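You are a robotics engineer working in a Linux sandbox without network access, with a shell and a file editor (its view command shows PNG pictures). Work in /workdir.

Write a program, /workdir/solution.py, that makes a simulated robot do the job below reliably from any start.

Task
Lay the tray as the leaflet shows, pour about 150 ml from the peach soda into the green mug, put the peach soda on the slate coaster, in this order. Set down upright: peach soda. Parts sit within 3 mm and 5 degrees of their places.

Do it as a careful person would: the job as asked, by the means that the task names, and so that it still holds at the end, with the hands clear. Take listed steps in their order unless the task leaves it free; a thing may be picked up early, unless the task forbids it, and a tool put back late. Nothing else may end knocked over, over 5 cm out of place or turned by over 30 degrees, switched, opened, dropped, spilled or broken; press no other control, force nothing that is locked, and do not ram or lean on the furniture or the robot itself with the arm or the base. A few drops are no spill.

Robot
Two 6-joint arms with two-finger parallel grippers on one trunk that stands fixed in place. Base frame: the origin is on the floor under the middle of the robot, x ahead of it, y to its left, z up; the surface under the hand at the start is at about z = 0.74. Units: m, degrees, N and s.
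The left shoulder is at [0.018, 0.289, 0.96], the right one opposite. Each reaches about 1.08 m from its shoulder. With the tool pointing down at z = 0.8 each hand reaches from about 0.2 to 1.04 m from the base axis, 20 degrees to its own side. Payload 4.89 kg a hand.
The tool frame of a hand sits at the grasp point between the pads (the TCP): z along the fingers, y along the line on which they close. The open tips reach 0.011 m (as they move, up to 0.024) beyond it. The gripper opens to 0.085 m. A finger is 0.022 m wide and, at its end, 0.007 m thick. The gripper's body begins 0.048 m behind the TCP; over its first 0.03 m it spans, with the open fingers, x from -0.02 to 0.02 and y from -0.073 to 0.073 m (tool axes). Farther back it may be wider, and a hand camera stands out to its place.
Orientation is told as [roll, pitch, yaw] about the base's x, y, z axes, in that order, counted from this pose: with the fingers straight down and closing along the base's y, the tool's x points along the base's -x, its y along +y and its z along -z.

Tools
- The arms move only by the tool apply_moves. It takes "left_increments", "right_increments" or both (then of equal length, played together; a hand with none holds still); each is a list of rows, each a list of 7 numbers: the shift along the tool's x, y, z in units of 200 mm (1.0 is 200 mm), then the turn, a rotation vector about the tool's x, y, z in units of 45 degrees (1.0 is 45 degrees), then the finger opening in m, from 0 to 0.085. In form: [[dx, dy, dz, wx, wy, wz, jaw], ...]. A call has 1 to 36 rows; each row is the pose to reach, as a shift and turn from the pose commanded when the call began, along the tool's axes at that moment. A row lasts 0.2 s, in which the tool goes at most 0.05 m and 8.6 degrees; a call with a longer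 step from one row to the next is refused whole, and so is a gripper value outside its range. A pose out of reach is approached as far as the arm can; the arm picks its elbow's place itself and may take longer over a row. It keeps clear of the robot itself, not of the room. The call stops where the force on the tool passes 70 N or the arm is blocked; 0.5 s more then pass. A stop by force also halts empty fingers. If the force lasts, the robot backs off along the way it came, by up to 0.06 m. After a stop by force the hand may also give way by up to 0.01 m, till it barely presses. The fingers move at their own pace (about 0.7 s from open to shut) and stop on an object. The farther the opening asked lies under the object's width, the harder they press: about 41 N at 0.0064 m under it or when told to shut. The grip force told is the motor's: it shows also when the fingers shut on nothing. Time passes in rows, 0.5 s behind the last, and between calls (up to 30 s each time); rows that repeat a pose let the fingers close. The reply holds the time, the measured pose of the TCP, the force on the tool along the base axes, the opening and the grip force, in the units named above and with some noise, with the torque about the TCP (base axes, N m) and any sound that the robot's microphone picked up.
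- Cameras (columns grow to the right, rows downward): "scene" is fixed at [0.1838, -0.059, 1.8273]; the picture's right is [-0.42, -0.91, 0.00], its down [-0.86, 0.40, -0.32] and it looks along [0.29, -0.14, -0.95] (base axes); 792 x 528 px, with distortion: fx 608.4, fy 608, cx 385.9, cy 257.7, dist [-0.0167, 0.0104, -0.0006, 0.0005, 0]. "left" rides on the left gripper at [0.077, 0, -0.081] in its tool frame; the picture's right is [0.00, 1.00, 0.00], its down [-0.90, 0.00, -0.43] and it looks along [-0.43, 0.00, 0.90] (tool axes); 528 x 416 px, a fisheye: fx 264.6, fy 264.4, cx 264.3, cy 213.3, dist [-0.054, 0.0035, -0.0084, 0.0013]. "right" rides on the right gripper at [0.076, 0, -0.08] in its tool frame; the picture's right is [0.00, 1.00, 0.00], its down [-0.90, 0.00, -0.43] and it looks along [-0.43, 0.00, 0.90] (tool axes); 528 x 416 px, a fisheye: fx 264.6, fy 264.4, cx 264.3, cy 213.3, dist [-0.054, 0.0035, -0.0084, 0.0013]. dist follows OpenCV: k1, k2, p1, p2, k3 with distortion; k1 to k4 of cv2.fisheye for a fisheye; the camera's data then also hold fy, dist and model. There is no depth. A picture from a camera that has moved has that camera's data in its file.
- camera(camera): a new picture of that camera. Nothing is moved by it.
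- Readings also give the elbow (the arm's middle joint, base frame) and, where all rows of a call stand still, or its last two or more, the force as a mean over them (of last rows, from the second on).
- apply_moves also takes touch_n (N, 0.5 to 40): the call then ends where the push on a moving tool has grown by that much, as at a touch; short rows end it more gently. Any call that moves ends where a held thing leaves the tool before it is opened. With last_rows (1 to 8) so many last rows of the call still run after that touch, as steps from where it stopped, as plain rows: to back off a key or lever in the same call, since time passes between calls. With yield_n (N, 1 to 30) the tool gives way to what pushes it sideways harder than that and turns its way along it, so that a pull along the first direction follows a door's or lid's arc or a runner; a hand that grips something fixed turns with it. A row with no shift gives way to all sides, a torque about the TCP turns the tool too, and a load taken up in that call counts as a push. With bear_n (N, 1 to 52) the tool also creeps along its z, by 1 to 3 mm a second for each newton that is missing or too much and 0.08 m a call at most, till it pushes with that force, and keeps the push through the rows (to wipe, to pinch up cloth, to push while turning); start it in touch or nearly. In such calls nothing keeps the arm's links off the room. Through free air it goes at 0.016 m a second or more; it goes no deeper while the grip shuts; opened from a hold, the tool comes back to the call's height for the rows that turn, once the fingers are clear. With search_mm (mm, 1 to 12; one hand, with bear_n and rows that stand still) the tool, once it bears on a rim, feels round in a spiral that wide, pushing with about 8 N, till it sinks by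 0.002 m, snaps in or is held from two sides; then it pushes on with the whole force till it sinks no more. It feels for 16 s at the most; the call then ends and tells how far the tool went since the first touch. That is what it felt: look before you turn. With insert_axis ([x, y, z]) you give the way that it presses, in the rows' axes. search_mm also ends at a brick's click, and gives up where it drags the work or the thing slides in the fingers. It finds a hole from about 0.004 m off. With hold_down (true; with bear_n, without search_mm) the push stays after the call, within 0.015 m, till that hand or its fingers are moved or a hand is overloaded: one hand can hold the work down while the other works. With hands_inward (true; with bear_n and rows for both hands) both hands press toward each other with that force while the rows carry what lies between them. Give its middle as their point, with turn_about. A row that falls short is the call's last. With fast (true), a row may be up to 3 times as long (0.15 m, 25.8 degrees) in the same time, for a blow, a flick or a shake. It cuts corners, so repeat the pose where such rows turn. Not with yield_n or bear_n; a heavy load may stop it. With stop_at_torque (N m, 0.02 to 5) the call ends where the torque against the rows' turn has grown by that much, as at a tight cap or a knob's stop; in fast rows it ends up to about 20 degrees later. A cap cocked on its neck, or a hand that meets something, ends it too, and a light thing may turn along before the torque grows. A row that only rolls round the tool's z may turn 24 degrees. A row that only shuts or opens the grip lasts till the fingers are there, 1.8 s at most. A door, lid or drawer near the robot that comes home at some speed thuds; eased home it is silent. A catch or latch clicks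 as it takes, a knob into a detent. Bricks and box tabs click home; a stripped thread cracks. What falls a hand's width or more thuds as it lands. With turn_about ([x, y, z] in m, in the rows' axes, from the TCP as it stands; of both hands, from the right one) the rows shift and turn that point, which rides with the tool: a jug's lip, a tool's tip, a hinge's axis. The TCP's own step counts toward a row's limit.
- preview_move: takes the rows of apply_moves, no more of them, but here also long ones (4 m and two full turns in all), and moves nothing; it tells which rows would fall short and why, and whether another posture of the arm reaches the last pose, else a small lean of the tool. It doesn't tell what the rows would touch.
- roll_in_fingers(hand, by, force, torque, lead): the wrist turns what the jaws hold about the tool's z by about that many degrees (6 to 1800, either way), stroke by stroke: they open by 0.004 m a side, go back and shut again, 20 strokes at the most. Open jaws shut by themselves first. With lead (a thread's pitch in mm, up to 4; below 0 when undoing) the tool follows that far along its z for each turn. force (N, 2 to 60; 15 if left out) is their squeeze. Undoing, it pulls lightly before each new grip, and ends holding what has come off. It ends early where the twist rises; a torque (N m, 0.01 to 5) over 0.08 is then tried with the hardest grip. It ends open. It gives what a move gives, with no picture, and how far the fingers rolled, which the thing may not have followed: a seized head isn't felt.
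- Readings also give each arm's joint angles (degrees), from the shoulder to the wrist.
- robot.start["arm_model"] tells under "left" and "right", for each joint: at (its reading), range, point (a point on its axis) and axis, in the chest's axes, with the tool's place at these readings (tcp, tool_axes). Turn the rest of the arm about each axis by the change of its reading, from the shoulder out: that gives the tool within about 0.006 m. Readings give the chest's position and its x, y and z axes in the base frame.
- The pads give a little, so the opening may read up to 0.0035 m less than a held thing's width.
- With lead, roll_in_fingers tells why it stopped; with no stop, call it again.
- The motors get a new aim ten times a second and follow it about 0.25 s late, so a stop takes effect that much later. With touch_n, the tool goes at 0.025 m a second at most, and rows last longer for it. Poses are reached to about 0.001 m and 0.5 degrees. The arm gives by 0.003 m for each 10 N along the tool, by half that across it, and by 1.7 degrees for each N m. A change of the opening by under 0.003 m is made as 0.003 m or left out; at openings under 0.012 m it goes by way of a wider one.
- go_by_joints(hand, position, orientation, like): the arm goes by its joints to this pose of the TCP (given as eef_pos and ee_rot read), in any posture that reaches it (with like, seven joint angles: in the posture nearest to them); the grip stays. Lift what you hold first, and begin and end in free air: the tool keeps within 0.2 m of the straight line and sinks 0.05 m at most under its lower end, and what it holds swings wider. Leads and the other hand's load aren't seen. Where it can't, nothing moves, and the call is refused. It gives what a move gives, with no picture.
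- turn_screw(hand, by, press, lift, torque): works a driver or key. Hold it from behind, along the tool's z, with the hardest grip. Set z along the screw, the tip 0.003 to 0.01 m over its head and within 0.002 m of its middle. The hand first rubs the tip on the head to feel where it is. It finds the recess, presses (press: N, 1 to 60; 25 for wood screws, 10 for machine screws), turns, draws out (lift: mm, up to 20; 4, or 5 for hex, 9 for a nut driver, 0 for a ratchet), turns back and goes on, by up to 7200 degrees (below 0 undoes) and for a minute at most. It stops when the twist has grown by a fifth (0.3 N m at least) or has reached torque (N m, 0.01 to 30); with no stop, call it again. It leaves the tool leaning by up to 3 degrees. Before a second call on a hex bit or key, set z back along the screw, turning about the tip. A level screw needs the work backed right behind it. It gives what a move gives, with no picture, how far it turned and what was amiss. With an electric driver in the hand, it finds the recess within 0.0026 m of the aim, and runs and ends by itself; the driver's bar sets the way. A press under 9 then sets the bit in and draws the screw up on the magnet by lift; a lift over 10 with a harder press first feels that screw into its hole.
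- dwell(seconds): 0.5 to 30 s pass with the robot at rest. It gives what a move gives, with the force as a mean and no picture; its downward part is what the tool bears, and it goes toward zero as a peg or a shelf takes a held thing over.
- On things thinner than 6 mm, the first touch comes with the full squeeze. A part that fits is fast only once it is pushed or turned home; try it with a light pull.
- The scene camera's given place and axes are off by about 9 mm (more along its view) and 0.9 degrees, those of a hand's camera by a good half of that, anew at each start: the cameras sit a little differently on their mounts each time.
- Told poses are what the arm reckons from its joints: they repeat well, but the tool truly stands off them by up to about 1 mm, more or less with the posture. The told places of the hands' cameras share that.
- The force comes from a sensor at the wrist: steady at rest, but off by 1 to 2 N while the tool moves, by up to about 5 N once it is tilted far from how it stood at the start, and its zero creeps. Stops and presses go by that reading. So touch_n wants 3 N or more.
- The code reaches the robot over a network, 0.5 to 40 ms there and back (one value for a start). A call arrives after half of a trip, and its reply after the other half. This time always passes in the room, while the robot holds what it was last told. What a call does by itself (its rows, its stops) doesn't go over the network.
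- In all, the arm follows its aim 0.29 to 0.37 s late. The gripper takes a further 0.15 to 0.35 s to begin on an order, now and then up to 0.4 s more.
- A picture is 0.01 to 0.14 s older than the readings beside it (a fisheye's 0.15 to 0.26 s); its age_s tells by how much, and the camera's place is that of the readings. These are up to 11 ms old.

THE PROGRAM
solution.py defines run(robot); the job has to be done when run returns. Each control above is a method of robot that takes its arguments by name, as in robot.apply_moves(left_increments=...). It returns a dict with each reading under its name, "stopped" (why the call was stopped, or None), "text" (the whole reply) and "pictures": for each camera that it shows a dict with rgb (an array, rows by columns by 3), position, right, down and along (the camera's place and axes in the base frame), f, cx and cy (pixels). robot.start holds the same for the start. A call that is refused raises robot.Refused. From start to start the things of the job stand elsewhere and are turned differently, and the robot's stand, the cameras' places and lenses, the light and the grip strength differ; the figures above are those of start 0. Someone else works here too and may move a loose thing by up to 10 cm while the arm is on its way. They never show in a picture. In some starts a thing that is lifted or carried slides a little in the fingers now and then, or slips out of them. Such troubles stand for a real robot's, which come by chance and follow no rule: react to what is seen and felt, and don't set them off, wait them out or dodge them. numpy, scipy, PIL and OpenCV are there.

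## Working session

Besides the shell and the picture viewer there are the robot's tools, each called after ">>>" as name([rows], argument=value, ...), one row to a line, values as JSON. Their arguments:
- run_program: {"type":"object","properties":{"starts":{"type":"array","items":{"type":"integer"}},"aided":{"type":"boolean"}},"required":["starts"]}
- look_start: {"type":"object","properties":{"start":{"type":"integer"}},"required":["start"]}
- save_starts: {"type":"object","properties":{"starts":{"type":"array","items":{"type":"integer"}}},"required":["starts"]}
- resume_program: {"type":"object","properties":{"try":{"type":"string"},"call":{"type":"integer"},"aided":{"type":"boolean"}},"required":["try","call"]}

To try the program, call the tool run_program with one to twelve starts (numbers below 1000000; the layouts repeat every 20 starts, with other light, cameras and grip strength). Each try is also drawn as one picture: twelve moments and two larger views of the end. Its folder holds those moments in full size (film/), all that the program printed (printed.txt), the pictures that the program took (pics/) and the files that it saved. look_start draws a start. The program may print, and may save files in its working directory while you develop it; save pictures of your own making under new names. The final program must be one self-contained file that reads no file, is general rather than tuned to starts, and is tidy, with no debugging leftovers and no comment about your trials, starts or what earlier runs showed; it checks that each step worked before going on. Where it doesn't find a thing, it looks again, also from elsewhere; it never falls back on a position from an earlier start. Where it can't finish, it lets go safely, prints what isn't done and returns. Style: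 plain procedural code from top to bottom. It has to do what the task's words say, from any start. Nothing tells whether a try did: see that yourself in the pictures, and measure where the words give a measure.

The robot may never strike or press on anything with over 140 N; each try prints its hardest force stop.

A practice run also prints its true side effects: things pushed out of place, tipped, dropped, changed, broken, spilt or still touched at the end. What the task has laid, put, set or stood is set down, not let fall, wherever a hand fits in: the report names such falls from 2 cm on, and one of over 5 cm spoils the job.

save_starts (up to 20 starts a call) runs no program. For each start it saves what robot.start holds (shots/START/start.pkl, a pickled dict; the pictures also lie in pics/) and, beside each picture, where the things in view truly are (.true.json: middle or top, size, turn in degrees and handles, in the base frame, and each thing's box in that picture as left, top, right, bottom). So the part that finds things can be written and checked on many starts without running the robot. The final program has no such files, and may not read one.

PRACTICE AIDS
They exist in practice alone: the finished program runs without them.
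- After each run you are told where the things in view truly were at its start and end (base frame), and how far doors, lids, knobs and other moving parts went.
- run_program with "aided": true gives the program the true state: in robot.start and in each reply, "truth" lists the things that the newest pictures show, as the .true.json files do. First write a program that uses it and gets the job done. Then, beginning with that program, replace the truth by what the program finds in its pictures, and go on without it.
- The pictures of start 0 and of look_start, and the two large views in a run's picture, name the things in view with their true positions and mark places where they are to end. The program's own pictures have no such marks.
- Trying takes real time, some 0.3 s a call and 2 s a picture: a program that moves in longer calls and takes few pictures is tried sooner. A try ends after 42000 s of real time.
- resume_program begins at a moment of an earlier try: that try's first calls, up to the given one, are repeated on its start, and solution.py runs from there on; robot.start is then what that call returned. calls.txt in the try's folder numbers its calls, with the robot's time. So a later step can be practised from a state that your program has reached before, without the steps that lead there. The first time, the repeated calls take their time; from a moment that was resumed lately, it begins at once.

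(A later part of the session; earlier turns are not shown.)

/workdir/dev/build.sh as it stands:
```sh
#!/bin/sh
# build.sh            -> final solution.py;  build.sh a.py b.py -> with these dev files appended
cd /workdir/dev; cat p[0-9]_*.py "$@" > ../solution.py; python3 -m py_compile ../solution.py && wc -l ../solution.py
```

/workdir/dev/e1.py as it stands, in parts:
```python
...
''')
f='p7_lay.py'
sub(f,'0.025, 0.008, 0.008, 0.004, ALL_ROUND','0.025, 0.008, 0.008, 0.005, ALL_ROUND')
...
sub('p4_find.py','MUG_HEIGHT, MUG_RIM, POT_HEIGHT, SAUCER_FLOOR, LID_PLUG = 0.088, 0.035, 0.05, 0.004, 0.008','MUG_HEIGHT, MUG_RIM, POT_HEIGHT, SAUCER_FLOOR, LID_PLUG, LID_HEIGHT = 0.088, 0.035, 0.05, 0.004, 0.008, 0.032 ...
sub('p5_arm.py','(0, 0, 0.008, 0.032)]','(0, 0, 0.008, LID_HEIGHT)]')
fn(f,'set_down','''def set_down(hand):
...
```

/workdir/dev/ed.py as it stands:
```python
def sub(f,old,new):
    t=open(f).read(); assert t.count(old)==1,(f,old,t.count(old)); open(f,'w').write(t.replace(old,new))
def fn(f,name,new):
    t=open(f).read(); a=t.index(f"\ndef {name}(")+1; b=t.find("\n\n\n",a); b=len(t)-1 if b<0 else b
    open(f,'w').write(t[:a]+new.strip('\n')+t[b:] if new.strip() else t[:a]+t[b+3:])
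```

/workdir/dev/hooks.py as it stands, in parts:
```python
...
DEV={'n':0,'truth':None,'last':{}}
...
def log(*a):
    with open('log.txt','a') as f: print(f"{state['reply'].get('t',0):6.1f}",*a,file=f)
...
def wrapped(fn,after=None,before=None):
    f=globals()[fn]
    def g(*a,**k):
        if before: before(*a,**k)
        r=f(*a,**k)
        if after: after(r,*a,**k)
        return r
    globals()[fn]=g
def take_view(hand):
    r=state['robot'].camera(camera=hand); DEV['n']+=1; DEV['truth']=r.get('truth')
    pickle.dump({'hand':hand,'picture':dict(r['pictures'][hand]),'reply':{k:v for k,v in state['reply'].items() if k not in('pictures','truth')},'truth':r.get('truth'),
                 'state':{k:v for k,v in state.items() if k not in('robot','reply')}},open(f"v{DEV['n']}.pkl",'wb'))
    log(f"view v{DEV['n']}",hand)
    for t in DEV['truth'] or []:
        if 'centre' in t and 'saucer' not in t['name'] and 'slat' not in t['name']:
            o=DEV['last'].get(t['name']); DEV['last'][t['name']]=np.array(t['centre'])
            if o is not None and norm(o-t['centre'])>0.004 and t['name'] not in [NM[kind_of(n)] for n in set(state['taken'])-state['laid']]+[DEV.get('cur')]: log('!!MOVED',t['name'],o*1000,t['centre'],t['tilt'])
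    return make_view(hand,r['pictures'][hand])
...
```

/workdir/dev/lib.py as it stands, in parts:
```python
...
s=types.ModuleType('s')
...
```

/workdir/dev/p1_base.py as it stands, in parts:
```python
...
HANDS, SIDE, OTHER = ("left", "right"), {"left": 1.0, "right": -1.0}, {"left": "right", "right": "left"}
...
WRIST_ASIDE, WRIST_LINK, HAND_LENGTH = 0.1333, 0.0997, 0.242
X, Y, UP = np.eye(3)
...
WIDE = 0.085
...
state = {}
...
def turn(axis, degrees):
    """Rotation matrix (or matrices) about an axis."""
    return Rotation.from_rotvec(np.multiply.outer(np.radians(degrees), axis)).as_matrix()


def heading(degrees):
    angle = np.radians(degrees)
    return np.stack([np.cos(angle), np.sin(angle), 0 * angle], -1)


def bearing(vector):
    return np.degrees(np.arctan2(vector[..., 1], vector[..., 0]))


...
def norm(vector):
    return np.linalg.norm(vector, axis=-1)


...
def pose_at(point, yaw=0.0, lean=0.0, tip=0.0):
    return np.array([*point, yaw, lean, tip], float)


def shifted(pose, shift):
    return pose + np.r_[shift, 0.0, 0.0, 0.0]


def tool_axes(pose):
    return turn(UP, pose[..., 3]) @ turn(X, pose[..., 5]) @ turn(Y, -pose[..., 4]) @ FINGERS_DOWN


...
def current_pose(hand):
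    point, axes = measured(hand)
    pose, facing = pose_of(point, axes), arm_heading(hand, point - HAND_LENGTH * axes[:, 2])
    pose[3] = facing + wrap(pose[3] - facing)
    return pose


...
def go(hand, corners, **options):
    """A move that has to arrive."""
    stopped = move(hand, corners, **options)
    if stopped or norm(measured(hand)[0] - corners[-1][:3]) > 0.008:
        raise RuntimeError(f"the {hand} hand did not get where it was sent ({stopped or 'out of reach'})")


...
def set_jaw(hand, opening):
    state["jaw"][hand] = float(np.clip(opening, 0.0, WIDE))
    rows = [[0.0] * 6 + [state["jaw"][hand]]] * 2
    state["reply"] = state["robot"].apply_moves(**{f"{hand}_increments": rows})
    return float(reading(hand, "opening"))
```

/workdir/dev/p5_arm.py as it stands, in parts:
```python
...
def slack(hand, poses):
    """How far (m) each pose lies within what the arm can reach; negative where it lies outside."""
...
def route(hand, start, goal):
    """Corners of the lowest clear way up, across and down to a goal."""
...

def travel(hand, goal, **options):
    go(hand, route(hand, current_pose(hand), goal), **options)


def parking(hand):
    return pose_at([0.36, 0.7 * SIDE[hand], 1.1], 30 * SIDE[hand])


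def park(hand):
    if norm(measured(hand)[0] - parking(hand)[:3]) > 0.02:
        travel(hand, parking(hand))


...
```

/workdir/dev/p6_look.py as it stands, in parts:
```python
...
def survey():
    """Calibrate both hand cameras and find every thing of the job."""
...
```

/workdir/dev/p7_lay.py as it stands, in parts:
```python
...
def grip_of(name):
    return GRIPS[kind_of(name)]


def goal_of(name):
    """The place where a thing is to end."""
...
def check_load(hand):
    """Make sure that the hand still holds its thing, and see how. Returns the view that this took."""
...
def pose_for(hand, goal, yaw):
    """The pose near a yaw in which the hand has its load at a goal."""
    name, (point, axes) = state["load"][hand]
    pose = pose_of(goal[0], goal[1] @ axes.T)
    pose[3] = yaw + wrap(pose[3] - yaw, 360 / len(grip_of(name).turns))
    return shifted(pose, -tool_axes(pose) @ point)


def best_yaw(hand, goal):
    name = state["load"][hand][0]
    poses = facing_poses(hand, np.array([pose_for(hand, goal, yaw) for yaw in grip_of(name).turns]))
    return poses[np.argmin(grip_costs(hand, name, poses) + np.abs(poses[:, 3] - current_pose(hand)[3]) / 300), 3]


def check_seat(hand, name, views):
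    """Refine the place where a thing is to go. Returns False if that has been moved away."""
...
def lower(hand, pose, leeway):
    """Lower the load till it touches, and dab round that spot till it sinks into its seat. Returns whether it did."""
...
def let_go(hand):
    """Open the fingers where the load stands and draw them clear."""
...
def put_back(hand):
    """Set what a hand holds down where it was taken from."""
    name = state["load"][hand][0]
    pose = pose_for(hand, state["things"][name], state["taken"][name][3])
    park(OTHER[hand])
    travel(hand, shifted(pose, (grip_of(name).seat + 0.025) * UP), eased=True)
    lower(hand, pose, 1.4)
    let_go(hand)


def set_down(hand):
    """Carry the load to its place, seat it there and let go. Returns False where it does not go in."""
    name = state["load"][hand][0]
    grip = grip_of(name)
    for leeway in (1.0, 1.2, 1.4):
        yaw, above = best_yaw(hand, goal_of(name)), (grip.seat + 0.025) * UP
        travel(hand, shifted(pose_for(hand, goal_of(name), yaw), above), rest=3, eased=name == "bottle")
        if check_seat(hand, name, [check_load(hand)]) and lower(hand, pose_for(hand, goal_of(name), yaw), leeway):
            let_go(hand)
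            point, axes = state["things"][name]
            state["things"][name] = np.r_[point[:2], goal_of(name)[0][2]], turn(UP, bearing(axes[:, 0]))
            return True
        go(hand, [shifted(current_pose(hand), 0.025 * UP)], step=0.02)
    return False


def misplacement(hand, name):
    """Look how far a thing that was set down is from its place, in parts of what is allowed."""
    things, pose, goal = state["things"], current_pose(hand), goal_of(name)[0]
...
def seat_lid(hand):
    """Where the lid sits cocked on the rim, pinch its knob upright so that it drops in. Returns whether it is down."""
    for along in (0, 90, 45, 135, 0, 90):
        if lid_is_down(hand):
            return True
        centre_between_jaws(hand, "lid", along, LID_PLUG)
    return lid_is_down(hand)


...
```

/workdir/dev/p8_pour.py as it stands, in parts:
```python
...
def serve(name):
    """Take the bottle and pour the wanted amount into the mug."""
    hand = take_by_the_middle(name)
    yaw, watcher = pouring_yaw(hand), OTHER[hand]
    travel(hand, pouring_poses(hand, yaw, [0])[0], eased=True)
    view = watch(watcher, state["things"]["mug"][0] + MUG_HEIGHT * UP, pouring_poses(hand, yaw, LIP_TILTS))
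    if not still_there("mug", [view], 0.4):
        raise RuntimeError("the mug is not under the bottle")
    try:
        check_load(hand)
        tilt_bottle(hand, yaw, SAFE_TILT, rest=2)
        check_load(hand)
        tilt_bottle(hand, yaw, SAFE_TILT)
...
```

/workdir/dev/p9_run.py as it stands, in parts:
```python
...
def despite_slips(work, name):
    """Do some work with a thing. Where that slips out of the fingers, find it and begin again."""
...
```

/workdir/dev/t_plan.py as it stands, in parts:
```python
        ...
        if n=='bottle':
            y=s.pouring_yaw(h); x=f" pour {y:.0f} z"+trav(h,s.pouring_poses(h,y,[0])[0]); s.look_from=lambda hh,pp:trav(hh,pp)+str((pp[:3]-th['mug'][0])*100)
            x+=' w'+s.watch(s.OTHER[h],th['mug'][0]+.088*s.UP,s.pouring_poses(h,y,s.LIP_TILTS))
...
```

>>> run_program(starts=[120,121,122,123], aided=true)

```text
start 120: the program ran to its end; ended at 341 s after 185 calls; force stops 0; side effects: none; picture: runs/025_start120/film.png
truly, at the start (base frame, m): cork saucer middle [0.383, -0.147, 0.748], turned 12.0 degrees; cork saucer middle [0.43, -0.349, 0.748], turned -68.0 degrees; green mug middle [0.414, 0.201, 0.784], turned 110.0 degrees; lime slice middle [0.415, 0.322, 0.78], turned 10.0 degrees; olive pot middle [0.54, -0.303, 0.765], turned 19.0 degrees; olive pot lid middle [0.404, -0.49, 0.756], turned 7.0 degrees; steel straw middle [0.547, 0.196, 0.826], turned -102.0 degrees; stirrer middle [0.567, 0.294, 0.816], turned -102.0 degrees; olive pick middle [0.557, 0.245, 0.792], turned -102.0 degrees; peach soda middle [0.587, -0.585, 0.847], turned -112.0 degrees; slate coaster top [0.573, -0.443, 0.748], turned 87.0 degrees; straw block middle [0.557, 0.245, 0.758], turned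 -102.0 degrees; drinks tray middle [0.54, -0.05, 0.76], turned -90.0 degrees; slate coaster middle [0.573, -0.443, 0.744], turned 87.0 degrees; garnish dish middle [0.45, 0.329, 0.76], turned -80.0 degrees
truly, at the end (base frame, m): cork saucer middle [0.383, -0.147, 0.748], turned 12.0 degrees; cork saucer middle [0.524, -0.121, 0.757], turned -23.0 degrees; green mug middle [0.414, 0.201, 0.784], turned 110.0 degrees; lime slice middle [0.415, 0.322, 0.78], turned 10.0 degrees; olive pot middle [0.522, -0.122, 0.778], turned 34.0 degrees; olive pot lid middle [0.522, -0.122, 0.811], turned 77.0 degrees; steel straw middle [0.547, 0.196, 0.826], turned -102.0 degrees; stirrer middle [0.567, 0.294, 0.816], turned -102.0 degrees; olive pick middle [0.557, 0.245, 0.792], turned -102.0 degrees; peach soda middle [0.587, -0.585, 0.847], turned -112.0 degrees; slate coaster top [0.573, -0.443, 0.748], turned 87.0 degrees; drinks tray middle [0.54, -0.05, 0.76], turned -90.0 degrees; leaflet middle [0.884, -0.111, 0.873], turned -82.0 degrees; slate coaster middle [0.573, -0.443, 0.744], turned 87.0 degrees; straw block middle [0.557, 0.245, 0.758], turned -102.0 degrees

start 121: the program ran to its end; ended at 358 s after 186 calls; force stops 0; side effects: none; picture: runs/025_start121/film.png
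truly, at the start (base frame, m): cork saucer middle [0.432, 0.07, 0.748], turned -115.0 degrees; cork saucer middle [0.701, -0.287, 0.748], turned -147.0 degrees; green mug middle [0.544, 0.219, 0.784], turned 95.0 degrees; lime slice middle [0.612, 0.369, 0.78], turned -2.0 degrees; olive pot middle [0.464, -0.138, 0.765], turned 138.0 degrees; olive pot lid middle [0.565, -0.297, 0.756], turned -97.0 degrees; steel straw middle [0.667, 0.171, 0.826], turned -110.0 degrees; stirrer middle [0.7, 0.265, 0.816], turned -110.0 degrees; olive pick middle [0.683, 0.218, 0.792], turned -110.0 degrees; peach soda middle [0.536, -0.417, 0.847], turned -114.0 degrees; slate coaster top [0.71, -0.457, 0.748], turned -108.0 degrees; straw block middle [0.683, 0.218, 0.758], turned -110.0 degrees; drinks tray middle [0.64, -0.05, 0.76], turned -90.0 degrees
truly, at the end (base frame, m): cork saucer middle [0.432, 0.07, 0.748], turned -115.0 degrees; cork saucer middle [0.622, -0.123, 0.757], turned -117.0 degrees; green mug middle [0.544, 0.219, 0.784], turned 95.0 degrees; lime slice middle [0.612, 0.369, 0.78], turned -2.0 degrees; olive pot middle [0.622, -0.122, 0.778], turned 137.0 degrees; olive pot lid middle [0.622, -0.122, 0.811], turned -79.0 degrees; steel straw middle [0.667, 0.171, 0.826], turned -110.0 degrees; stirrer middle [0.7, 0.265, 0.816], turned -110.0 degrees; olive pick middle [0.683, 0.218, 0.792], turned -110.0 degrees; peach soda middle [0.536, -0.417, 0.847], turned -114.0 degrees; slate coaster top [0.71, -0.457, 0.748], turned -108.0 degrees; drinks tray middle [0.64, -0.05, 0.76], turned -90.0 degrees; leaflet middle [0.888, -0.093, 0.873], turned -89.0 degrees; straw block middle [0.683, 0.218, 0.758], turned -110.0 degrees; slate coaster middle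 [0.71, -0.457, 0.744], turned -108.0 degrees

start 122: the program ran to its end; ended at 334 s after 180 calls; force stops 0; side effects: none; picture: runs/025_start122/film.png
truly, at the start (base frame, m): cork saucer middle [0.46, 0.135, 0.748], turned -133.0 degrees; cork saucer middle [0.611, -0.23, 0.748], turned -87.0 degrees; green mug middle [0.658, 0.373, 0.784], turned 87.0 degrees; lime slice middle [0.478, 0.399, 0.78], turned 19.0 degrees; olive pot middle [0.481, -0.151, 0.765], turned 143.0 degrees; olive pot lid middle [0.822, -0.21, 0.756], turned 114.0 degrees; steel straw middle [0.776, 0.261, 0.826], turned -89.0 degrees; stirrer middle [0.774, 0.361, 0.816], turned -89.0 degrees; olive pick middle [0.775, 0.311, 0.792], turned -89.0 degrees; peach soda middle [0.643, -0.406, 0.847], turned -75.0 degrees; slate coaster top [0.759, -0.333, 0.748], turned -89.0 degrees; garnish dish middle [0.511, 0.411, 0.76], turned -71.0 degrees; straw block middle [0.775, 0.311, 0.758], turned -89.0 degrees; slate coaster middle [0.759, -0.333, 0.744], turned -89.0 degrees; bottle cap middle [0.555, -0.461, 0.748], turned -149.0 degrees; drinks tray middle [0.64, 0.05, 0.76], turned -90.0 degrees
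truly, at the end (base frame, m): cork saucer middle [0.46, 0.135, 0.748], turned -133.0 degrees; cork saucer middle [0.622, -0.023, 0.757], turned -72.0 degrees; green mug middle [0.658, 0.373, 0.784], turned 87.0 degrees; lime slice middle [0.478, 0.399, 0.78], turned 19.0 degrees; olive pot middle [0.623, -0.023, 0.778], turned 159.0 degrees; olive pot lid middle [0.622, -0.023, 0.811], turned 100.0 degrees; steel straw middle [0.776, 0.261, 0.826], turned -89.0 degrees; stirrer middle [0.774, 0.361, 0.816], turned -89.0 degrees; olive pick middle [0.775, 0.311, 0.792], turned -89.0 degrees; peach soda middle [0.643, -0.406, 0.847], turned -75.0 degrees; slate coaster top [0.759, -0.333, 0.748], turned -89.0 degrees; drinks tray middle [0.64, 0.05, 0.76], turned -90.0 degrees; leaflet middle [0.928, 0.068, 0.873], turned -86.0 degrees; slate coaster middle [0.759, -0.333, 0.744], turned -89.0 degrees; straw block middle [0.775, 0.311, 0.758], turned -89.0 degrees

start 123: the program ran to its end; ended at 483 s after 245 calls; force stops 0; side effects: none; picture: runs/025_start123/film.png
truly, at the start (base frame, m): cork saucer middle [0.661, 0.379, 0.748], turned 157.0 degrees; cork saucer middle [0.558, -0.194, 0.748], turned 91.0 degrees; green mug middle [0.849, 0.557, 0.784], turned 51.0 degrees; lime slice middle [0.495, 0.41, 0.78], turned -14.0 degrees; olive pot middle [0.657, -0.127, 0.765], turned 159.0 degrees; olive pot lid middle [0.823, -0.182, 0.756], turned -144.0 degrees; steel straw middle [0.793, 0.339, 0.826], turned -105.0 degrees; stirrer middle [0.819, 0.435, 0.816], turned -105.0 degrees; olive pick middle [0.806, 0.387, 0.792], turned -105.0 degrees; peach soda middle [0.561, -0.349, 0.847], turned -162.0 degrees; slate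 coaster top [0.679, -0.312, 0.748], turned 6.0 degrees
truly, at the end (base frame, m): cork saucer middle [0.661, 0.379, 0.748], turned 157.0 degrees; cork saucer middle [0.673, 0.027, 0.757], turned 76.0 degrees; green mug middle [0.849, 0.557, 0.784], turned 51.0 degrees; olive pot middle [0.673, 0.028, 0.778], turned -155.0 degrees; olive pot lid middle [0.672, 0.028, 0.811], turned -123.0 degrees; steel straw middle [0.793, 0.339, 0.826], turned -105.0 degrees; stirrer middle [0.819, 0.435, 0.816], turned -105.0 degrees; olive pick middle [0.806, 0.387, 0.792], turned -105.0 degrees; peach soda middle [0.561, -0.349, 0.847], turned -162.0 degrees; slate coaster top [0.679, -0.312, 0.748], turned 6.0 degrees; drinks tray middle [0.69, 0.1, 0.76], turned -90.0 degrees; leaflet middle [0.999, 0.148, 0.873], turned -98.0 degrees; slate coaster middle [0.679, -0.312, 0.744], turned 6.0 degrees; straw block middle [0.806, 0.387, 0.758], turned -105.0 degrees; garnish dish middle [0.53, 0.402, 0.76], turned -104.0 degrees
```

```bash
cd /workdir; for r in 120 121 122 123; do echo == $r; grep -E "RESULT|COCKED|lid down" runs/025_start$r/log.txt | sed 's/array//g; s/.*COCKED.*ttilt/C/; s/.*lid down.*ttilt/D/; s/.*RESULT//; s/[][(),]//g; s/\.\([0-9][0-9]\)[0-9]*/.\1/; s/  */ /g' | tr '\n' '|' | sed 's/| before/\n/g'; echo; done
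```

```text
== 120
 before 1. -2.8 0. 524. -124. 811. 0 524. -123. 778. 0|D 0| after 0.22 523. -123. 811. 0 523. -123. 778. 0
 -3.1 -1.7 0. 520. -124. 811. 0 519. -124. 778. 0|D 0| after 0.09 523. -122. 811. 0 522. -122. 778. 0
 1.6 4.2 0. 523. -121. 815. 11 522. -122. 778. 0|C 11|C 10|D 0| after 0.17 523. -122. 811. 0 523. -122. 778. 0
 -6. 0.3 0. 521. -122. 816. 17 523. -122. 778. 0|C 17|D 0| after 0.36 522. -122. 811. 0 522. -122. 778. 0|
== 121
 before 2.7 1.4 0. 625. -120. 811. 0 624. -120. 778. 0|D 0| after 0.18 622. -121. 811. 0 622. -121. 778. 0
 0.2 -3.5 0. 622. -124. 811. 0 623. -123. 778. 0|D 0| after 0.63 623. -124. 811. 0 623. -123. 778. 0
 0.4 4.5 0. 623. -122. 815. 15 623. -123. 778. 0|C 15|C 15|D 0| after 0.42 622. -123. 811. 0 622. -123. 778. 0
 0. -6. 0. 622. -124. 815. 15 622. -123. 778. 0|C 16|C 15|D 0| after 0.29 622. -122. 811. 0 622. -122. 778. 0|
== 122
 before 2.7 1.4 0. 624. -22. 815. 13 623. -22. 778. 0|C 12|D 0| after 0.26 623. -22. 811. 0 624. -22. 778. 0
 0.8 3.4 0. 623. -21. 815. 10 624. -22. 778. 0|C 0|D 0| after 0.24 622. -23. 811. 0 623. -23. 778. 0
 4.5 -0.5 0. 624. -24. 815. 17 622. -23. 778. 0|C 16|D 0| after 0.28 623. -23. 811. 0 623. -23. 778. 0
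 2.5 -5.5 0. 623. -25. 815. 16 623. -23. 778. 0|C 16|C 14|D 0| after 0.25 622. -23. 811. 0 623. -23. 778. 0|
== 123
 before -0.8 2.9 0. 672. 32. 811. 0 673. 32. 778. 0|D 0| after 0.53 671. 28. 811. 0 671. 28. 778. 0
 1.9 -2.9 0. 672. 28. 815. 13 671. 28. 778. 0|C 13|D 0| after 0.41 672. 29. 811. 0 672. 28. 778. 0
 -4.5 -0.6 0. 670. 28. 815. 13 672. 28. 778. 0|C 13|C 13|C 13|C 13|C 11|C 0|D 0| after 0.40 672. 28. 811. 0 672. 28. 778. 0
 4.9 -3.4 0. 674. 28. 815. 15 672. 28. 778. 0|C 15|C 10|D 0| after 0.29 672. 28. 811. 0 673. 28. 778. 0|
```

```bash
cd /workdir; awk '/RESULT before \[-4.5/,/RESULT after/' runs/025_start123/log.txt | grep -v -E "jaw .* (85|45|20)\.0 " | cut -c1-120 | head -40; echo; cat runs/025_start12?/log.txt | grep -B2 -E "lid down|COCKED" | grep -v -E "jaw|^--" | sed 's/.*off \[//; s/\] F.*//; s/.*COCKED.*/C/; s/.*lid down.*/D/' | awk '{printf "%s ", $NF}'
```

```text
 264.2 RESULT before [-4.5 -0.6  0. ] (array([670.,  28., 815.]), 13) (array([672.,  28., 778.]), 0)
 264.2   route right 3 z 0.928 to [672.2  28.1 871.1  30.    0.    0. ]
 269.4   move right off [0.3 0.2 9.8] F [-0.2  0.4  0.6] TOUCH 
 272.9 !!LID COCKED [672.2  28.1 811.1] tilt 0.0 yaw -0.0 | err [ 2.2  0.1 -3.9] ttilt 13
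 272.9   route right 3 z 0.921 to [672.2  28.1 914.1  90.    0.    0. ]
 279.7   move right off [ 0.1  0.3 -0.5] F [0.5 0.4 0.4]  
 281.4   jaw right 14.0 16.8 N 17.0
 286.5   route right 3 z 0.905 to [672.2  28.1 871.1  89.8   0.    0. ]
 291.3   move right off [0.3 0.4 9.6] F [ 0.5 -0.1  0.8] TOUCH 
 294.6 !!LID COCKED [672.2  28.1 811.1] tilt 0.0 yaw -0.0 | err [ 1.2  0.1 -3.9] ttilt 13
 294.6   route right 3 z 0.921 to [672.2  28.1 914.1  -0.    0.    0. ]
 302.0   move right off [-0.3  0.2 -0.1] F [0.4 0.1 0.6]  
 303.9   jaw right 14.0 16.0 N 17.9
 309.0   route right 3 z 0.904 to [672.2  28.1 871.1  -0.2   0.    0. ]
 313.8   move right off [0.4 0.1 9.5] F [ 0.6 -0.4  0.6] TOUCH 
 317.3 !!LID COCKED [672.2  28.1 811.1] tilt 0.0 yaw -0.0 | err [ 1.2  0.1 -3.9] ttilt 13
 317.3   route right 3 z 0.922 to [672.2  28.1 914.1 -45.    0.    0. ]
 323.5   move right off [ 0.2 -0.   0.6] F [-0.2 -0.2  0.5]  
 324.9   jaw right 14.0 16.8 N 16.6
 329.7   route right 3 z 0.904 to [672.2  28.1 871.1 -44.9   0.    0. ]
 334.4   move right off [-0.1 -0.1  9.8] F [ 0.  -0.6  0.5] TOUCH 
 338.0 !!LID COCKED [672.2  28.1 811.1] tilt 0.0 yaw -0.0 | err [ 1.2  0.1 -3.9] ttilt 13
 338.0   route right 3 z 0.921 to [672.2  28.1 914.1  45.    0.    0. ]
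 345.5   move right off [ 0.6  0.2 -0.8] F [0.2 0.3 0.2]  
 347.4   jaw right 14.0 16.0 N 17.3
 352.6   route right 3 z 0.904 to [672.2  28.1 871.1  45.    0.    0. ]
 357.4   move right off [ 0.2 -0.   9.7] F [0.3 0.1 0.3] TOUCH 
 360.7 !!LID COCKED [672.2  28.1 811.1] tilt 0.0 yaw -0.0 | err [ 1.2  1.1 -3.9] ttilt 11
 360.7   route right 3 z 0.921 to [672.2  28.1 914.1  90.    0.    0. ]
 367.0   move right off [-0.  -0.2 -0.3] F [0.1 0.1 0.5]  
 368.9   jaw right 14.0 16.0 N 16.4
 373.9   route right 3 z 0.904 to [672.2  28.1 871.1  90.    0.    0. ]
 379.7   move right off [0.1 0.1 8.4] F [ 0.6 -0.2 -0.1] TOUCH 
 383.2 !!LID COCKED [672.2  28.1 811.1] tilt 0.0 yaw -0.0 | err [0.2 0.1 0.1] ttilt 0
 383.2   route right 3 z 0.921 to [672.2  28.1 914.1  -0.    0.    0. ]
 391.0   move right off [ 0.2 -0.4  0.3] F [0.  0.5 0.6]  
 392.8   jaw right 14.0 15.6 N 16.5
 397.4   route right 3 z 0.904 to [672.2  28.1 871.1  -0.1   0.    0. ]
 403.5   move right off [0.5 0.1 4.4] F [ 0.5 -0.4  0.7] TOUCH 
 407.0   lid down [672.2  28.1 811.1] tilt 0.0 yaw -0.0 | err [0.2 0.1 0.1] ttilt 0

4.4 D 4.4 D 9.6 C 9.3 C 4.1 D 9.9 C 4.4 D 3.4 D 4. D 9.5 C 9.8 C 4.4 D 9.7 C 9.9 C 4.8 D 9.6 C 4.1 D 10.1 C 4.4 D 10.1 C 4.4 D 9.9 C 10. C 4.8 D 3.2 D 9.6 C 4.4 D 9.8 C 9.6 C 9.5 C 9.8 C 9.7 C 8.4 C 4.4 D 9.5 C 9.7 C 4.3 D 
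```

```bash
cd /workdir; grep -c -E "NOT there (coaster|tray)" runs/*/log.txt | grep -v ":0"; echo; grep -h -E "MOVED" runs/*/log.txt | awk '{print $3,$4}' | sed 's/\[.*//' | sort | uniq -c; echo; for r in runs/019_start*; do echo $r $(wc -l < $r/calls.txt) $(tail -45 $r/calls.txt | awk '{printf "%s", substr($4,1,1)}'); done
```

```text
runs/017_start100/log.txt:4

      5 drinks tray
      9 green mug
      9 lime slice
      2 olive pick
     20 olive pot
     73 short slat
      4 steel straw
      6 stirrer 
      4 straw block

runs/019_start200 271 ccaccaccaccaccaccaccacaaacaaaaacaacacaacacaca
runs/019_start201 314 ccaccaccaccaccaccaccacaaacaaaaacaacacaacacaca
runs/019_start202 83 aaaacaaaacacacaaaaaacacaacaacaacaacaacaacaaca
runs/019_start203 282 caccaccaccaccaccaccacaaacaaaaacaacacacaacaaca
runs/019_start204 277 ccaccaccaccaccaccaccacaaacaaaaacaacacaacacaca
runs/019_start205 283 caccaccaccaccaccaccacaaacaaaaacaacacacaacaaca
runs/019_start206 280 accaccaccaccaccaccaccacaaacaaaaacaacacacacaca
runs/019_start207 373 ccaccaccaccaccaccaccacaaacaaaaacaacacaacacaca
runs/019_start208 291 accaccaccaccaccaccaccacaaacaaaaacacacacaacaca
runs/019_start209 291 ccaccaccaccaccaccaccacaaacaaaaacaacacacaacaca
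```

```bash
cd /workdir; grep -E "MOVED" runs/*/log.txt | python3 -c "
import sys,re,numpy as np
for l in sys.stdin:
    m=re.search(r'runs/(\S+)/log.txt: *(\S+) !!MOVED (.*?) \[(.*?)\] \[(.*?)\]',l)
    a=np.array(m.group(4).split(),float); b=np.array(m.group(5).split(','),float)*1000
    if np.linalg.norm(a-b)>20 and abs(a[2]-b[2])<3: print(m.group(1),m.group(2),m.group(3),(b-a).round())
"
```

```text
009_start42 99.3 green mug [28. 77.  0.]
009_start44 102.7 green mug [-61. -14.   0.]
013_start68 73.2 short slat [60.  0.  0.]
013_start68 74.7 short slat [-60.   0.   0.]
013_start68 74.7 short slat [60.  0.  0.]
013_start68 95.5 short slat [-60.   0.   0.]
013_start68 220.5 short slat [60.  0.  0.]
013_start68 222.3 short slat [-60.   0.   0.]
014_start62 232.0 straw block [  4. -25.   0.]
014_start65 249.3 short slat [60.  0.  0.]
014_start65 276.3 short slat [-60.   0.   0.]
014_start65 308.6 straw block [-16. -66.   0.]
014_start66 61.1 short slat [60.  0.  0.]
014_start66 62.6 short slat [-60.   0.   0.]
014_start66 62.6 short slat [60.  0.  0.]
014_start66 72.6 short slat [-60.   0.   0.]
014_start66 83.2 short slat [60.  0.  0.]
014_start66 84.6 short slat [-60.   0.   0.]
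014_start66 84.6 short slat [60.  0.  0.]
014_start66 94.4 short slat [-60.   0.   0.]
014_start66 268.7 short slat [60.  0.  0.]
014_start67 95.0 green mug [-16.  54.   0.]
016_start72 49.3 short slat [60.  0.  0.]
016_start72 50.8 short slat [-60.   0.   0.]
016_start72 50.8 short slat [60.  0.  0.]
016_start72 61.8 short slat [-60.   0.   0.]
016_start72 106.8 short slat [60.  0.  0.]
016_start72 111.5 short slat [-60.   0.   0.]
016_start72 111.5 short slat [60.  0.  0.]
016_start72 116.2 short slat [-60.   0.   0.]
016_start72 116.2 short slat [60.  0.  0.]
016_start72 122.2 short slat [-60.   0.   0.]
016_start72 122.2 short slat [60.  0.  0.]
016_start72 123.7 short slat [-60.   0.   0.]
016_start72 123.7 short slat [60.  0.  0.]
016_start72 132.7 short slat [-60.   0.   0.]
016_start72 143.3 short slat [60.  0.  0.]
016_start72 144.8 short slat [-60.   0.   0.]
016_start72 144.8 short slat [60.  0.  0.]
016_start72 155.2 short slat [-60.   0.   0.]
016_start72 205.2 short slat [60.  0.  0.]
016_start72 206.7 short slat [-60.   0.   0.]
016_start72 206.7 short slat [60.  0.  0.]
016_start72 217.3 short slat [-60.   0.   0.]
016_start72 251.4 short slat [60.  0.  0.]
016_start72 255.2 short slat [-60.   0.   0.]
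016_start72 255.2 short slat [60.  0.  0.]
016_start72 256.7 short slat [-60.   0.   0.]
016_start72 295.0 short slat [60.  0.  0.]
016_start72 296.5 short slat [-60.   0.   0.]
016_start72 296.5 short slat [60.  0.  0.]
016_start72 308.1 short slat [-60.   0.   0.]
016_start72 308.1 short slat [60.  0.  0.]
016_start72 317.9 short slat [-60.   0.   0.]
016_start72 317.9 short slat [60.  0.  0.]
016_start72 321.3 short slat [-60.   0.   0.]
016_start72 335.1 short slat [60.  0.  0.]
016_start72 344.6 short slat [-60.   0.   0.]
016_start72 344.6 short slat [60.  0.  0.]
016_start72 444.8 short slat [-60.   0.   0.]
016_start72 444.8 short slat [60.  0.  0.]
016_start72 475.9 short slat [-60.   0.   0.]
016_start72 475.9 short slat [60.  0.  0.]
016_start72 528.3 short slat [-60.   0.   0.]
016_start72 528.3 short slat [60.  0.  0.]
016_start72 563.0 short slat [-60.   0.   0.]
016_start72 563.0 short slat [60.  0.  0.]
016_start76 174.2 green mug [-64. -34.   0.]
016_start88 72.8 short slat [60.  0.  0.]
016_start88 74.3 short slat [-60.   0.   0.]
016_start88 74.3 short slat [60.  0.  0.]
016_start88 241.9 short slat [-60.   0.   0.]
016_start88 254.9 short slat [60.  0.  0.]
016_start88 294.7 short slat [-60.   0.   0.]
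016_start88 294.7 short slat [60.  0.  0.]
016_start88 296.4 short slat [-60.   0.   0.]
016_start88 296.4 short slat [60.  0.  0.]
016_start88 407.2 short slat [-60.   0.   0.]
016_start88 407.2 short slat [60.  0.  0.]
017_start101 126.3 olive pot [30. 54.  0.]
017_start106 181.3 olive pot lid [27. 96.  0.]
018_start119 98.2 green mug [ 68. -33.   0.]
024_start122 103.8 olive pot lid [ 44. -85.   0.]
025_start121 76.7 olive pot [ 3. 97.  0.]
```

```bash
cd /workdir/dev; python3 - <<'EOF'
from ed import *
sub('p7_lay.py','for along in (0, 90, 45, 135, 0, 90):','for along in (0, 90, 45, 135) * 2:')
fn('p5_arm.py','parking','''def parking(hand):
    """A pose out of the way. A hand that holds something keeps its lean."""
    lean = current_pose(hand)[4] if hand in state["load"] else 0.0
    wrist = pose_at([0.36, 0.7 * SIDE[hand], 1.1 + HAND_LENGTH], 30 * SIDE[hand], lean)
    return shifted(wrist, HAND_LENGTH * tool_axes(wrist)[:, 2])
''')
fn('p7_lay.py','set_down','''def set_down(hand):
    """Carry the load to its place, seat it there and let go. Returns False where it does not go in."""
    name = state["load"][hand][0]
    above = (grip_of(name).seat + 0.025) * UP
    for leeway in (1.0, 1.2, 1.4):
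        yaw = best_yaw(hand, goal_of(name))
        park(OTHER[hand])
        travel(hand, shifted(pose_for(hand, goal_of(name), yaw), above), rest=3)
        if check_seat(hand, name, [check_load(hand)]):
            pose = pose_for(hand, goal_of(name), yaw)
            if lower(hand, pose, leeway):
                let_go(hand)
                point, axes = state["things"][name]
                state["things"][name] = np.r_[point[:2], goal_of(name)[0][2]], turn(UP, bearing(axes[:, 0]))
                return True
            go(hand, [shifted(pose, above)], step=0.02)
    return False
''')
fn('p5_arm.py','travel','''def travel(hand, goal, **options):
    """Go to a pose by a clear way; gently, where the open bottle is carried."""
    eased = hand in state["load"] and state["load"][hand][0] == "bottle"
    go(hand, route(hand, current_pose(hand), goal), eased=eased, **options)
''')
sub('p7_lay.py','(grip_of(name).seat + 0.025) * UP), eased=True)','(grip_of(name).seat + 0.025) * UP))')
sub('p8_pour.py','[0])[0], eased=True)','[0])[0])')
EOF
OMP_NUM_THREADS=1 python3 - <<'EOF'
from lib import *
for h in s.HANDS:
  for lean in (-75,-65,0,15,30,45,55,65,75,85):
    w=s.pose_at([0.36, 0.7 * s.SIDE[h], 1.1 + s.HAND_LENGTH], 30 * s.SIDE[h], lean); p=s.shifted(w, s.HAND_LENGTH * s.tool_axes(w)[:, 2])
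    print(h,lean,p,s.slack(h,p[None]))
EOF
sed -i "s/and 'slat' not in t\['name'\]/and 'slat' not in t['name']/" hooks.py
cat > x13.py <<'EOF'

def slide_once(r,hand,name,*a):
    if r and name=='bottle' and not DEV.get('slid'):
        DEV['slid']=1; log('!!FAKE SLIDE'); p=current_pose(hand)
        go(hand,[shifted(p,-0.019*UP)],step=0.005); set_jaw(hand,0.08); go(hand,[shifted(p,(DEV['dz']-0.02)*UP)]); set_jaw(hand,0.051); go(hand,[shifted(p,DEV['dz']*UP)],step=.012)
wrapped('grasp',slide_once)
def run(robot):
    state.clear()
    state.update(robot=robot, reply=robot.start, things={}, load={}, width={}, taken={}, laid=set(),
                 jaw=dict.fromkeys(HANDS, WIDE), mount={hand: np.zeros(6) for hand in HANDS})
    survey()
    R=np.random.default_rng(int(state['things']['mug'][0][0]*1e6)); DEV['dz']=R.uniform(.016,.035)
    h=despite_slips(take_by_the_middle,'bottle'); travel(h,pose_at([*(state['things']['tray'][0][:2]+[-.08,0]),1.0],50,65))
    c=state['things']['coaster']; b=state['things']['bottle'][0]
    state['things']['coaster']=(c[0]+R.uniform(.05,.1)*heading(bearing(b-c[0])+R.uniform(-70,70)),c[1]); log('FAKE coaster',(state['things']['coaster'][0]-c[0])*1000)
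    despite_slips(bring,'bottle'); park(h)
EOF
./build.sh hooks.py x13.py
```

```text
left -75 [  0.16   0.58   1.28  30.   -75.     0.  ] [-0.05]
left -65 [  0.17   0.59   1.24  30.   -65.     0.  ] [-0.03]
left 0 [ 0.36  0.7   1.1  30.    0.    0.  ] [0.09]
left 15 [ 0.41  0.73  1.11 30.   15.    0.  ] [0.09]
left 30 [ 0.46  0.76  1.13 30.   30.    0.  ] [0.1]
left 45 [ 0.51  0.79  1.17 30.   45.    0.  ] [0.1]
left 55 [ 0.53  0.8   1.2  30.   55.    0.  ] [0.11]
left 65 [ 0.55  0.81  1.24 30.   65.    0.  ] [0.12]
left 75 [ 0.56  0.82  1.28 30.   75.    0.  ] [0.13]
left 85 [ 0.57  0.82  1.32 30.   85.    0.  ] [0.14]
right -75 [  0.16  -0.58   1.28 -30.   -75.     0.  ] [-0.05]
right -65 [  0.17  -0.59   1.24 -30.   -65.     0.  ] [-0.03]
right 0 [  0.36  -0.7    1.1  -30.     0.     0.  ] [0.09]
right 15 [  0.41  -0.73   1.11 -30.    15.     0.  ] [0.09]
right 30 [  0.46  -0.76   1.13 -30.    30.     0.  ] [0.1]
right 45 [  0.51  -0.79   1.17 -30.    45.     0.  ] [0.1]
right 55 [  0.53  -0.8    1.2  -30.    55.     0.  ] [0.11]
right 65 [  0.55  -0.81   1.24 -30.    65.     0.  ] [0.12]
right 75 [  0.56  -0.82   1.28 -30.    75.     0.  ] [0.13]
right 85 [  0.57  -0.82   1.32 -30.    85.     0.  ] [0.14]
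1889 ../solution.py
```

```bash
cd /workdir/dev; python3 - <<'EOF'
from ed import *
fn('p5_arm.py','parking','''def parking(hand):
    """A pose out of the way, in which a held bottle stays upright."""
    lean = current_pose(hand)[4] if holds_bottle(hand) else 0.0
    wrist = pose_at([0.36, 0.7 * SIDE[hand], 1.1 + HAND_LENGTH], 30 * SIDE[hand], lean)
    return shifted(wrist, HAND_LENGTH * tool_axes(wrist)[:, 2])
''')
fn('p5_arm.py','travel','''def holds_bottle(hand):
    return hand in state["load"] and state["load"][hand][0] == "bottle"


def travel(hand, goal, **options):
    go(hand, route(hand, current_pose(hand), goal), eased=holds_bottle(hand), **options)
''')
EOF
./build.sh hooks.py x13.py
```

```text
1891 ../solution.py
```

>>> run_program(starts=[124,125,127,128,134], aided=true)

```text
start 124: the program ran to its end; ended at 115 s after 57 calls; force stops 0; side effects: none; picture: runs/026_start124/film.png
truly, at the start (base frame, m): cork saucer middle [0.651, 0.281, 0.748], turned 110.0 degrees; cork saucer middle [0.528, -0.314, 0.748], turned 31.0 degrees; green mug middle [0.935, 0.35, 0.784], turned -82.0 degrees; lime slice middle [0.554, 0.397, 0.78], turned 19.0 degrees; olive pot middle [0.543, -0.126, 0.765], turned 15.0 degrees; olive pot lid middle [0.684, -0.283, 0.756], turned -4.0 degrees; steel straw middle [0.826, 0.214, 0.826], turned -70.0 degrees; stirrer middle [0.792, 0.308, 0.816], turned -70.0 degrees; olive pick middle [0.809, 0.261, 0.792], turned -70.0 degrees; peach soda middle [0.738, -0.404, 0.847], turned 81.0 degrees; slate coaster top [0.83, -0.287, 0.748], turned -93.0 degrees; garnish dish middle [0.588, 0.408, 0.76], turned -71.0 degrees; bottle cap middle [0.631, -0.454, 0.748], turned 171.0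 degrees; slate coaster middle [0.83, -0.287, 0.744], turned -93.0 degrees; drinks tray middle [0.69, 0.0, 0.76], turned -90.0 degrees
truly, at the end (base frame, m): cork saucer middle [0.651, 0.281, 0.748], turned 110.0 degrees; cork saucer middle [0.528, -0.314, 0.748], turned 31.0 degrees; green mug middle [0.935, 0.35, 0.784], turned -82.0 degrees; lime slice middle [0.554, 0.397, 0.78], turned 19.0 degrees; olive pot middle [0.543, -0.126, 0.765], turned 15.0 degrees; olive pot lid middle [0.684, -0.283, 0.756], turned -4.0 degrees; steel straw middle [0.826, 0.214, 0.826], turned -70.0 degrees; stirrer middle [0.792, 0.308, 0.816], turned -70.0 degrees; olive pick middle [0.809, 0.261, 0.792], turned -70.0 degrees; peach soda middle [0.834, -0.283, 0.855], turned 119.0 degrees; slate coaster top [0.83, -0.287, 0.748], turned -93.0 degrees

start 125: the program ran to its end; ended at 139 s after 74 calls; force stops 0; side effects: none; picture: runs/026_start125/film.png
truly, at the start (base frame, m): cork saucer middle [0.457, 0.241, 0.748], turned -81.0 degrees; cork saucer middle [0.467, -0.018, 0.748], turned 11.0 degrees; green mug middle [0.578, 0.371, 0.784], turned -101.0 degrees; lime slice middle [0.427, 0.485, 0.78], turned -2.0 degrees; olive pot middle [0.755, -0.272, 0.765], turned 15.0 degrees; olive pot lid middle [0.776, -0.112, 0.756], turned 0.0 degrees; steel straw middle [0.698, 0.351, 0.826], turned -101.0 degrees; stirrer middle [0.718, 0.449, 0.816], turned -101.0 degrees; olive pick middle [0.708, 0.4, 0.792], turned -101.0 degrees; peach soda middle [0.5, -0.282, 0.847], turned -150.0 degrees; slate coaster top [0.628, -0.239, 0.748], turned 7.0 degrees; garnish dish middle [0.463, 0.483, 0.76], turned -92.0 degrees
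truly, at the end (base frame, m): cork saucer middle [0.457, 0.241, 0.748], turned -81.0 degrees; cork saucer middle [0.467, -0.018, 0.748], turned 11.0 degrees; green mug middle [0.578, 0.371, 0.784], turned -101.0 degrees; lime slice middle [0.427, 0.485, 0.78], turned -2.0 degrees; olive pot middle [0.755, -0.272, 0.765], turned 15.0 degrees; olive pot lid middle [0.776, -0.112, 0.756], turned 0.0 degrees; steel straw middle [0.698, 0.351, 0.826], turned -101.0 degrees; stirrer middle [0.718, 0.449, 0.816], turned -101.0 degrees; olive pick middle [0.708, 0.4, 0.792], turned -101.0 degrees; peach soda middle [0.624, -0.239, 0.855], turned 133.0 degrees; slate coaster top [0.628, -0.239, 0.748], turned 7.0 degrees; short slat middle [0.445, -0.94, 0.765], turned -90.0 degrees; garnish dish middle [0.463, 0.483, 0.76], turned -92.0 degrees; short slat middle [0.505, -0.94, 0.765], turned -90.0 degrees

start 127: the program ran to its end; ended at 141 s after 67 calls; force stops 0; side effects: none; picture: runs/026_start127/film.png
truly, at the start (base frame, m): cork saucer middle [0.379, 0.067, 0.748], turned -130.0 degrees; cork saucer middle [0.376, -0.352, 0.748], turned 126.0 degrees; green mug middle [0.537, 0.301, 0.784], turned -119.0 degrees; lime slice middle [0.335, 0.265, 0.78], turned 2.0 degrees; olive pot middle [0.369, -0.125, 0.765], turned -107.0 degrees; olive pot lid middle [0.491, -0.319, 0.756], turned 74.0 degrees; steel straw middle [0.64, 0.19, 0.826], turned -90.0 degrees; stirrer middle [0.64, 0.29, 0.816], turned -90.0 degrees; olive pick middle [0.64, 0.24, 0.792], turned -90.0 degrees; peach soda middle [0.446, -0.522, 0.847], turned -134.0 degrees; slate coaster top [0.68, -0.432, 0.748], turned -95.0 degrees; straw block middle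 [0.64, 0.24, 0.758], turned -90.0 degrees; garnish dish middle [0.37, 0.266, 0.76], turned -88.0 degrees; drinks tray middle [0.54, -0.05, 0.76], turned -90.0 degrees; slate coaster middle [0.68, -0.432, 0.744], turned -95.0 degrees
truly, at the end (base frame, m): cork saucer middle [0.379, 0.067, 0.748], turned -130.0 degrees; cork saucer middle [0.376, -0.352, 0.748], turned 126.0 degrees; green mug middle [0.537, 0.301, 0.784], turned -119.0 degrees; lime slice middle [0.335, 0.265, 0.78], turned 2.0 degrees; olive pot middle [0.369, -0.125, 0.765], turned -107.0 degrees; olive pot lid middle [0.491, -0.319, 0.756], turned 74.0 degrees; steel straw middle [0.64, 0.19, 0.826], turned -90.0 degrees; stirrer middle [0.64, 0.29, 0.816], turned -90.0 degrees; olive pick middle [0.64, 0.24, 0.792], turned -90.0 degrees; peach soda middle [0.682, -0.432, 0.855], turned 173.0 degrees; slate coaster top [0.68, -0.432, 0.748], turned -95.0 degrees; bottle cap middle [0.452, -0.62, 0.748], turned 166.0 degrees

start 128: the program crashed; ended at 100 s after 49 calls; force stops 0; side effects: sv bottle is still touched; picture: runs/026_start128/film.png
truly, at the start (base frame, m): cork saucer middle [0.661, 0.484, 0.748], turned -9.0 degrees; cork saucer middle [0.366, -0.151, 0.748], turned 125.0 degrees; green mug middle [0.37, 0.212, 0.784], turned 105.0 degrees; lime slice middle [0.415, 0.339, 0.78], turned 29.0 degrees; olive pot middle [0.609, -0.183, 0.765], turned 120.0 degrees; olive pot lid middle [0.653, -0.342, 0.756], turned 175.0 degrees; steel straw middle [0.604, 0.27, 0.826], turned -62.0 degrees; stirrer middle [0.556, 0.358, 0.816], turned -62.0 degrees; olive pick middle [0.58, 0.314, 0.792], turned -62.0 degrees; peach soda middle [0.377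, -0.294, 0.847], turned 45.0 degrees; slate coaster top [0.522, -0.358, 0.748], turned 83.0 degrees; straw block middle [0.58, 0.314, 0.758], turned -62.0 degrees; garnish dish middle [0.446, 0.357, 0.76], turned -61.0 degrees; slate coaster middle [0.522, -0.358, 0.744], turned 83.0 degrees
truly, at the end (base frame, m): cork saucer middle [0.661, 0.484, 0.748], turned -9.0 degrees; cork saucer middle [0.366, -0.151, 0.748], turned 125.0 degrees; green mug middle [0.37, 0.212, 0.784], turned 105.0 degrees; lime slice middle [0.415, 0.339, 0.78], turned 29.0 degrees; olive pot middle [0.609, -0.183, 0.765], turned 120.0 degrees; olive pot lid middle [0.653, -0.342, 0.756], turned 175.0 degrees; steel straw middle [0.604, 0.27, 0.826], turned -62.0 degrees; stirrer middle [0.556, 0.358, 0.816], turned -62.0 degrees; olive pick middle [0.58, 0.314, 0.792], turned -62.0 degrees; peach soda middle [0.453, 0.003, 1.017], turned -144.0 degrees; slate coaster top [0.522, -0.358, 0.748], turned 83.0 degrees; drinks tray middle [0.54, 0.05, 0.76], turned -90.0 degrees; straw block middle [0.58, 0.314, 0.758], turned -62.0 degrees; garnish dish middle [0.446, 0.357, 0.76], turned -61.0 degrees; leaflet middle [0.848, 0.094, 0.873], turned -74.0 degrees; short slat middle [0.345, -0.99, 0.765], turned -90.0 degrees
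Traceback (most recent call last):
  File "solution.py", line 1888, in run
    h=despite_slips(take_by_the_middle,'bottle'); travel(h,pose_at([*(state['things']['tray'][0][:2]+[-.08,0]),1.0],50,65))
                                                  ~~~~~~^^^^^^^^^^^^^^^^^^^^^^^^^^^^^^^^^^^^^^^^^^^^^^^^^^^^^^^^^^^^^^^^^^^
  File "solution.py", line 891, in travel
    go(hand, route(hand, current_pose(hand), goal), eased=holds_bottle(hand), **options)
    ~~^^^^^^^^^^^^^^^^^^^^^^^^^^^^^^^^^^^^^^^^^^^^^^^^^^^^^^^^^^^^^^^^^^^^^^^^^^^^^^^^^^
  File "solution.py", line 171, in go
    raise RuntimeError(f"the {hand} hand did not get where it was sent ({stopped or 'out of reach'})")
RuntimeError: the left hand did not get where it was sent (out of reach)

start 134: the program crashed; ended at 105 s after 49 calls; force stops 0; side effects: sv bottle is still touched; picture: runs/026_start134/film.png
truly, at the start (base frame, m): cork saucer middle [0.473, 0.14, 0.748], turned 52.0 degrees; cork saucer middle [0.477, -0.255, 0.748], turned 17.0 degrees; green mug middle [0.642, 0.314, 0.784], turned 107.0 degrees; lime slice middle [0.438, 0.402, 0.78], turned -1.0 degrees; olive pot middle [0.583, -0.251, 0.765], turned -121.0 degrees; olive pot lid middle [0.775, -0.222, 0.756], turned 139.0 degrees; steel straw middle [0.755, 0.25, 0.826], turned -117.0 degrees; stirrer middle [0.8, 0.339, 0.816], turned -117.0 degrees; olive pick middle [0.777, 0.295, 0.792], turned -117.0 degrees; peach soda middle [0.462, -0.409, 0.847], turned -12.0 degrees; slate coaster top [0.713, -0.381, 0.748], turned 101.0 degrees; garnish dish middle [0.473, 0.401, 0.76], turned -91.0 degrees; drinks tray middle [0.64, 0.0, 0.76], turned -90.0 degrees
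truly, at the end (base frame, m): cork saucer middle [0.473, 0.14, 0.748], turned 52.0 degrees; cork saucer middle [0.477, -0.255, 0.748], turned 17.0 degrees; green mug middle [0.642, 0.314, 0.784], turned 107.0 degrees; lime slice middle [0.438, 0.402, 0.78], turned -1.0 degrees; olive pot middle [0.583, -0.251, 0.765], turned -121.0 degrees; olive pot lid middle [0.775, -0.222, 0.756], turned 139.0 degrees; steel straw middle [0.755, 0.25, 0.826], turned -117.0 degrees; stirrer middle [0.8, 0.339, 0.816], turned -117.0 degrees; olive pick middle [0.777, 0.295, 0.792], turned -117.0 degrees; peach soda middle [0.559, -0.808, 1.221], turned -105.0 degrees; slate coaster top [0.713, -0.381, 0.748], turned 101.0 degrees
Traceback (most recent call last):
  File "solution.py", line 1891, in run
    despite_slips(bring,'bottle'); park(h)
    ~~~~~~~~~~~~~^^^^^^^^^^^^^^^^
  File "solution.py", line 1771, in despite_slips
    return work(name)
  File "solution.py", line 1600, in bring
    if not set_down(hand):
           ~~~~~~~~^^^^^^
  File "solution.py", line 1504, in set_down
    if check_seat(hand, name, [check_load(hand)]):
       ~~~~~~~~~~^^^^^^^^^^^^^^^^^^^^^^^^^^^^^^^^
  File "solution.py", line 1449, in check_seat
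    find_again(hand, base, views)
    ~~~~~~~~~~^^^^^^^^^^^^^^^^^^^
  File "solution.py", line 1050, in find_again
    look_around(name, lambda seen: spot(name, seen[-2:], *WHOLE_TABLE), [])
    ~~~~~~~~~~~^^^^^^^^^^^^^^^^^^^^^^^^^^^^^^^^^^^^^^^^^^^^^^^^^^^^^^^^^^^^
  File "solution.py", line 995, in look_around
    views.append(look_down(hand, (x, y), 1.08))
                 ~~~~~~~~~^^^^^^^^^^^^^^^^^^^^
  File "solution.py", line 914, in look_down
    park(OTHER[hand])
    ~~~~^^^^^^^^^^^^^
  File "solution.py", line 903, in park
    travel(hand, parking(hand))
    ~~~~~~^^^^^^^^^^^^^^^^^^^^^
  File "solution.py", line 891, in travel
    go(hand, route(hand, current_pose(hand), goal), eased=holds_bottle(hand), **options)
    ~~^^^^^^^^^^^^^^^^^^^^^^^^^^^^^^^^^^^^^^^^^^^^^^^^^^^^^^^^^^^^^^^^^^^^^^^^^^^^^^^^^^
  File "solution.py", line 171, in go
    raise RuntimeError(f"the {hand} hand did not get where it was sent ({stopped or 'out of reach'})")
RuntimeError: the right hand did not get where it was sent (out of reach)
```

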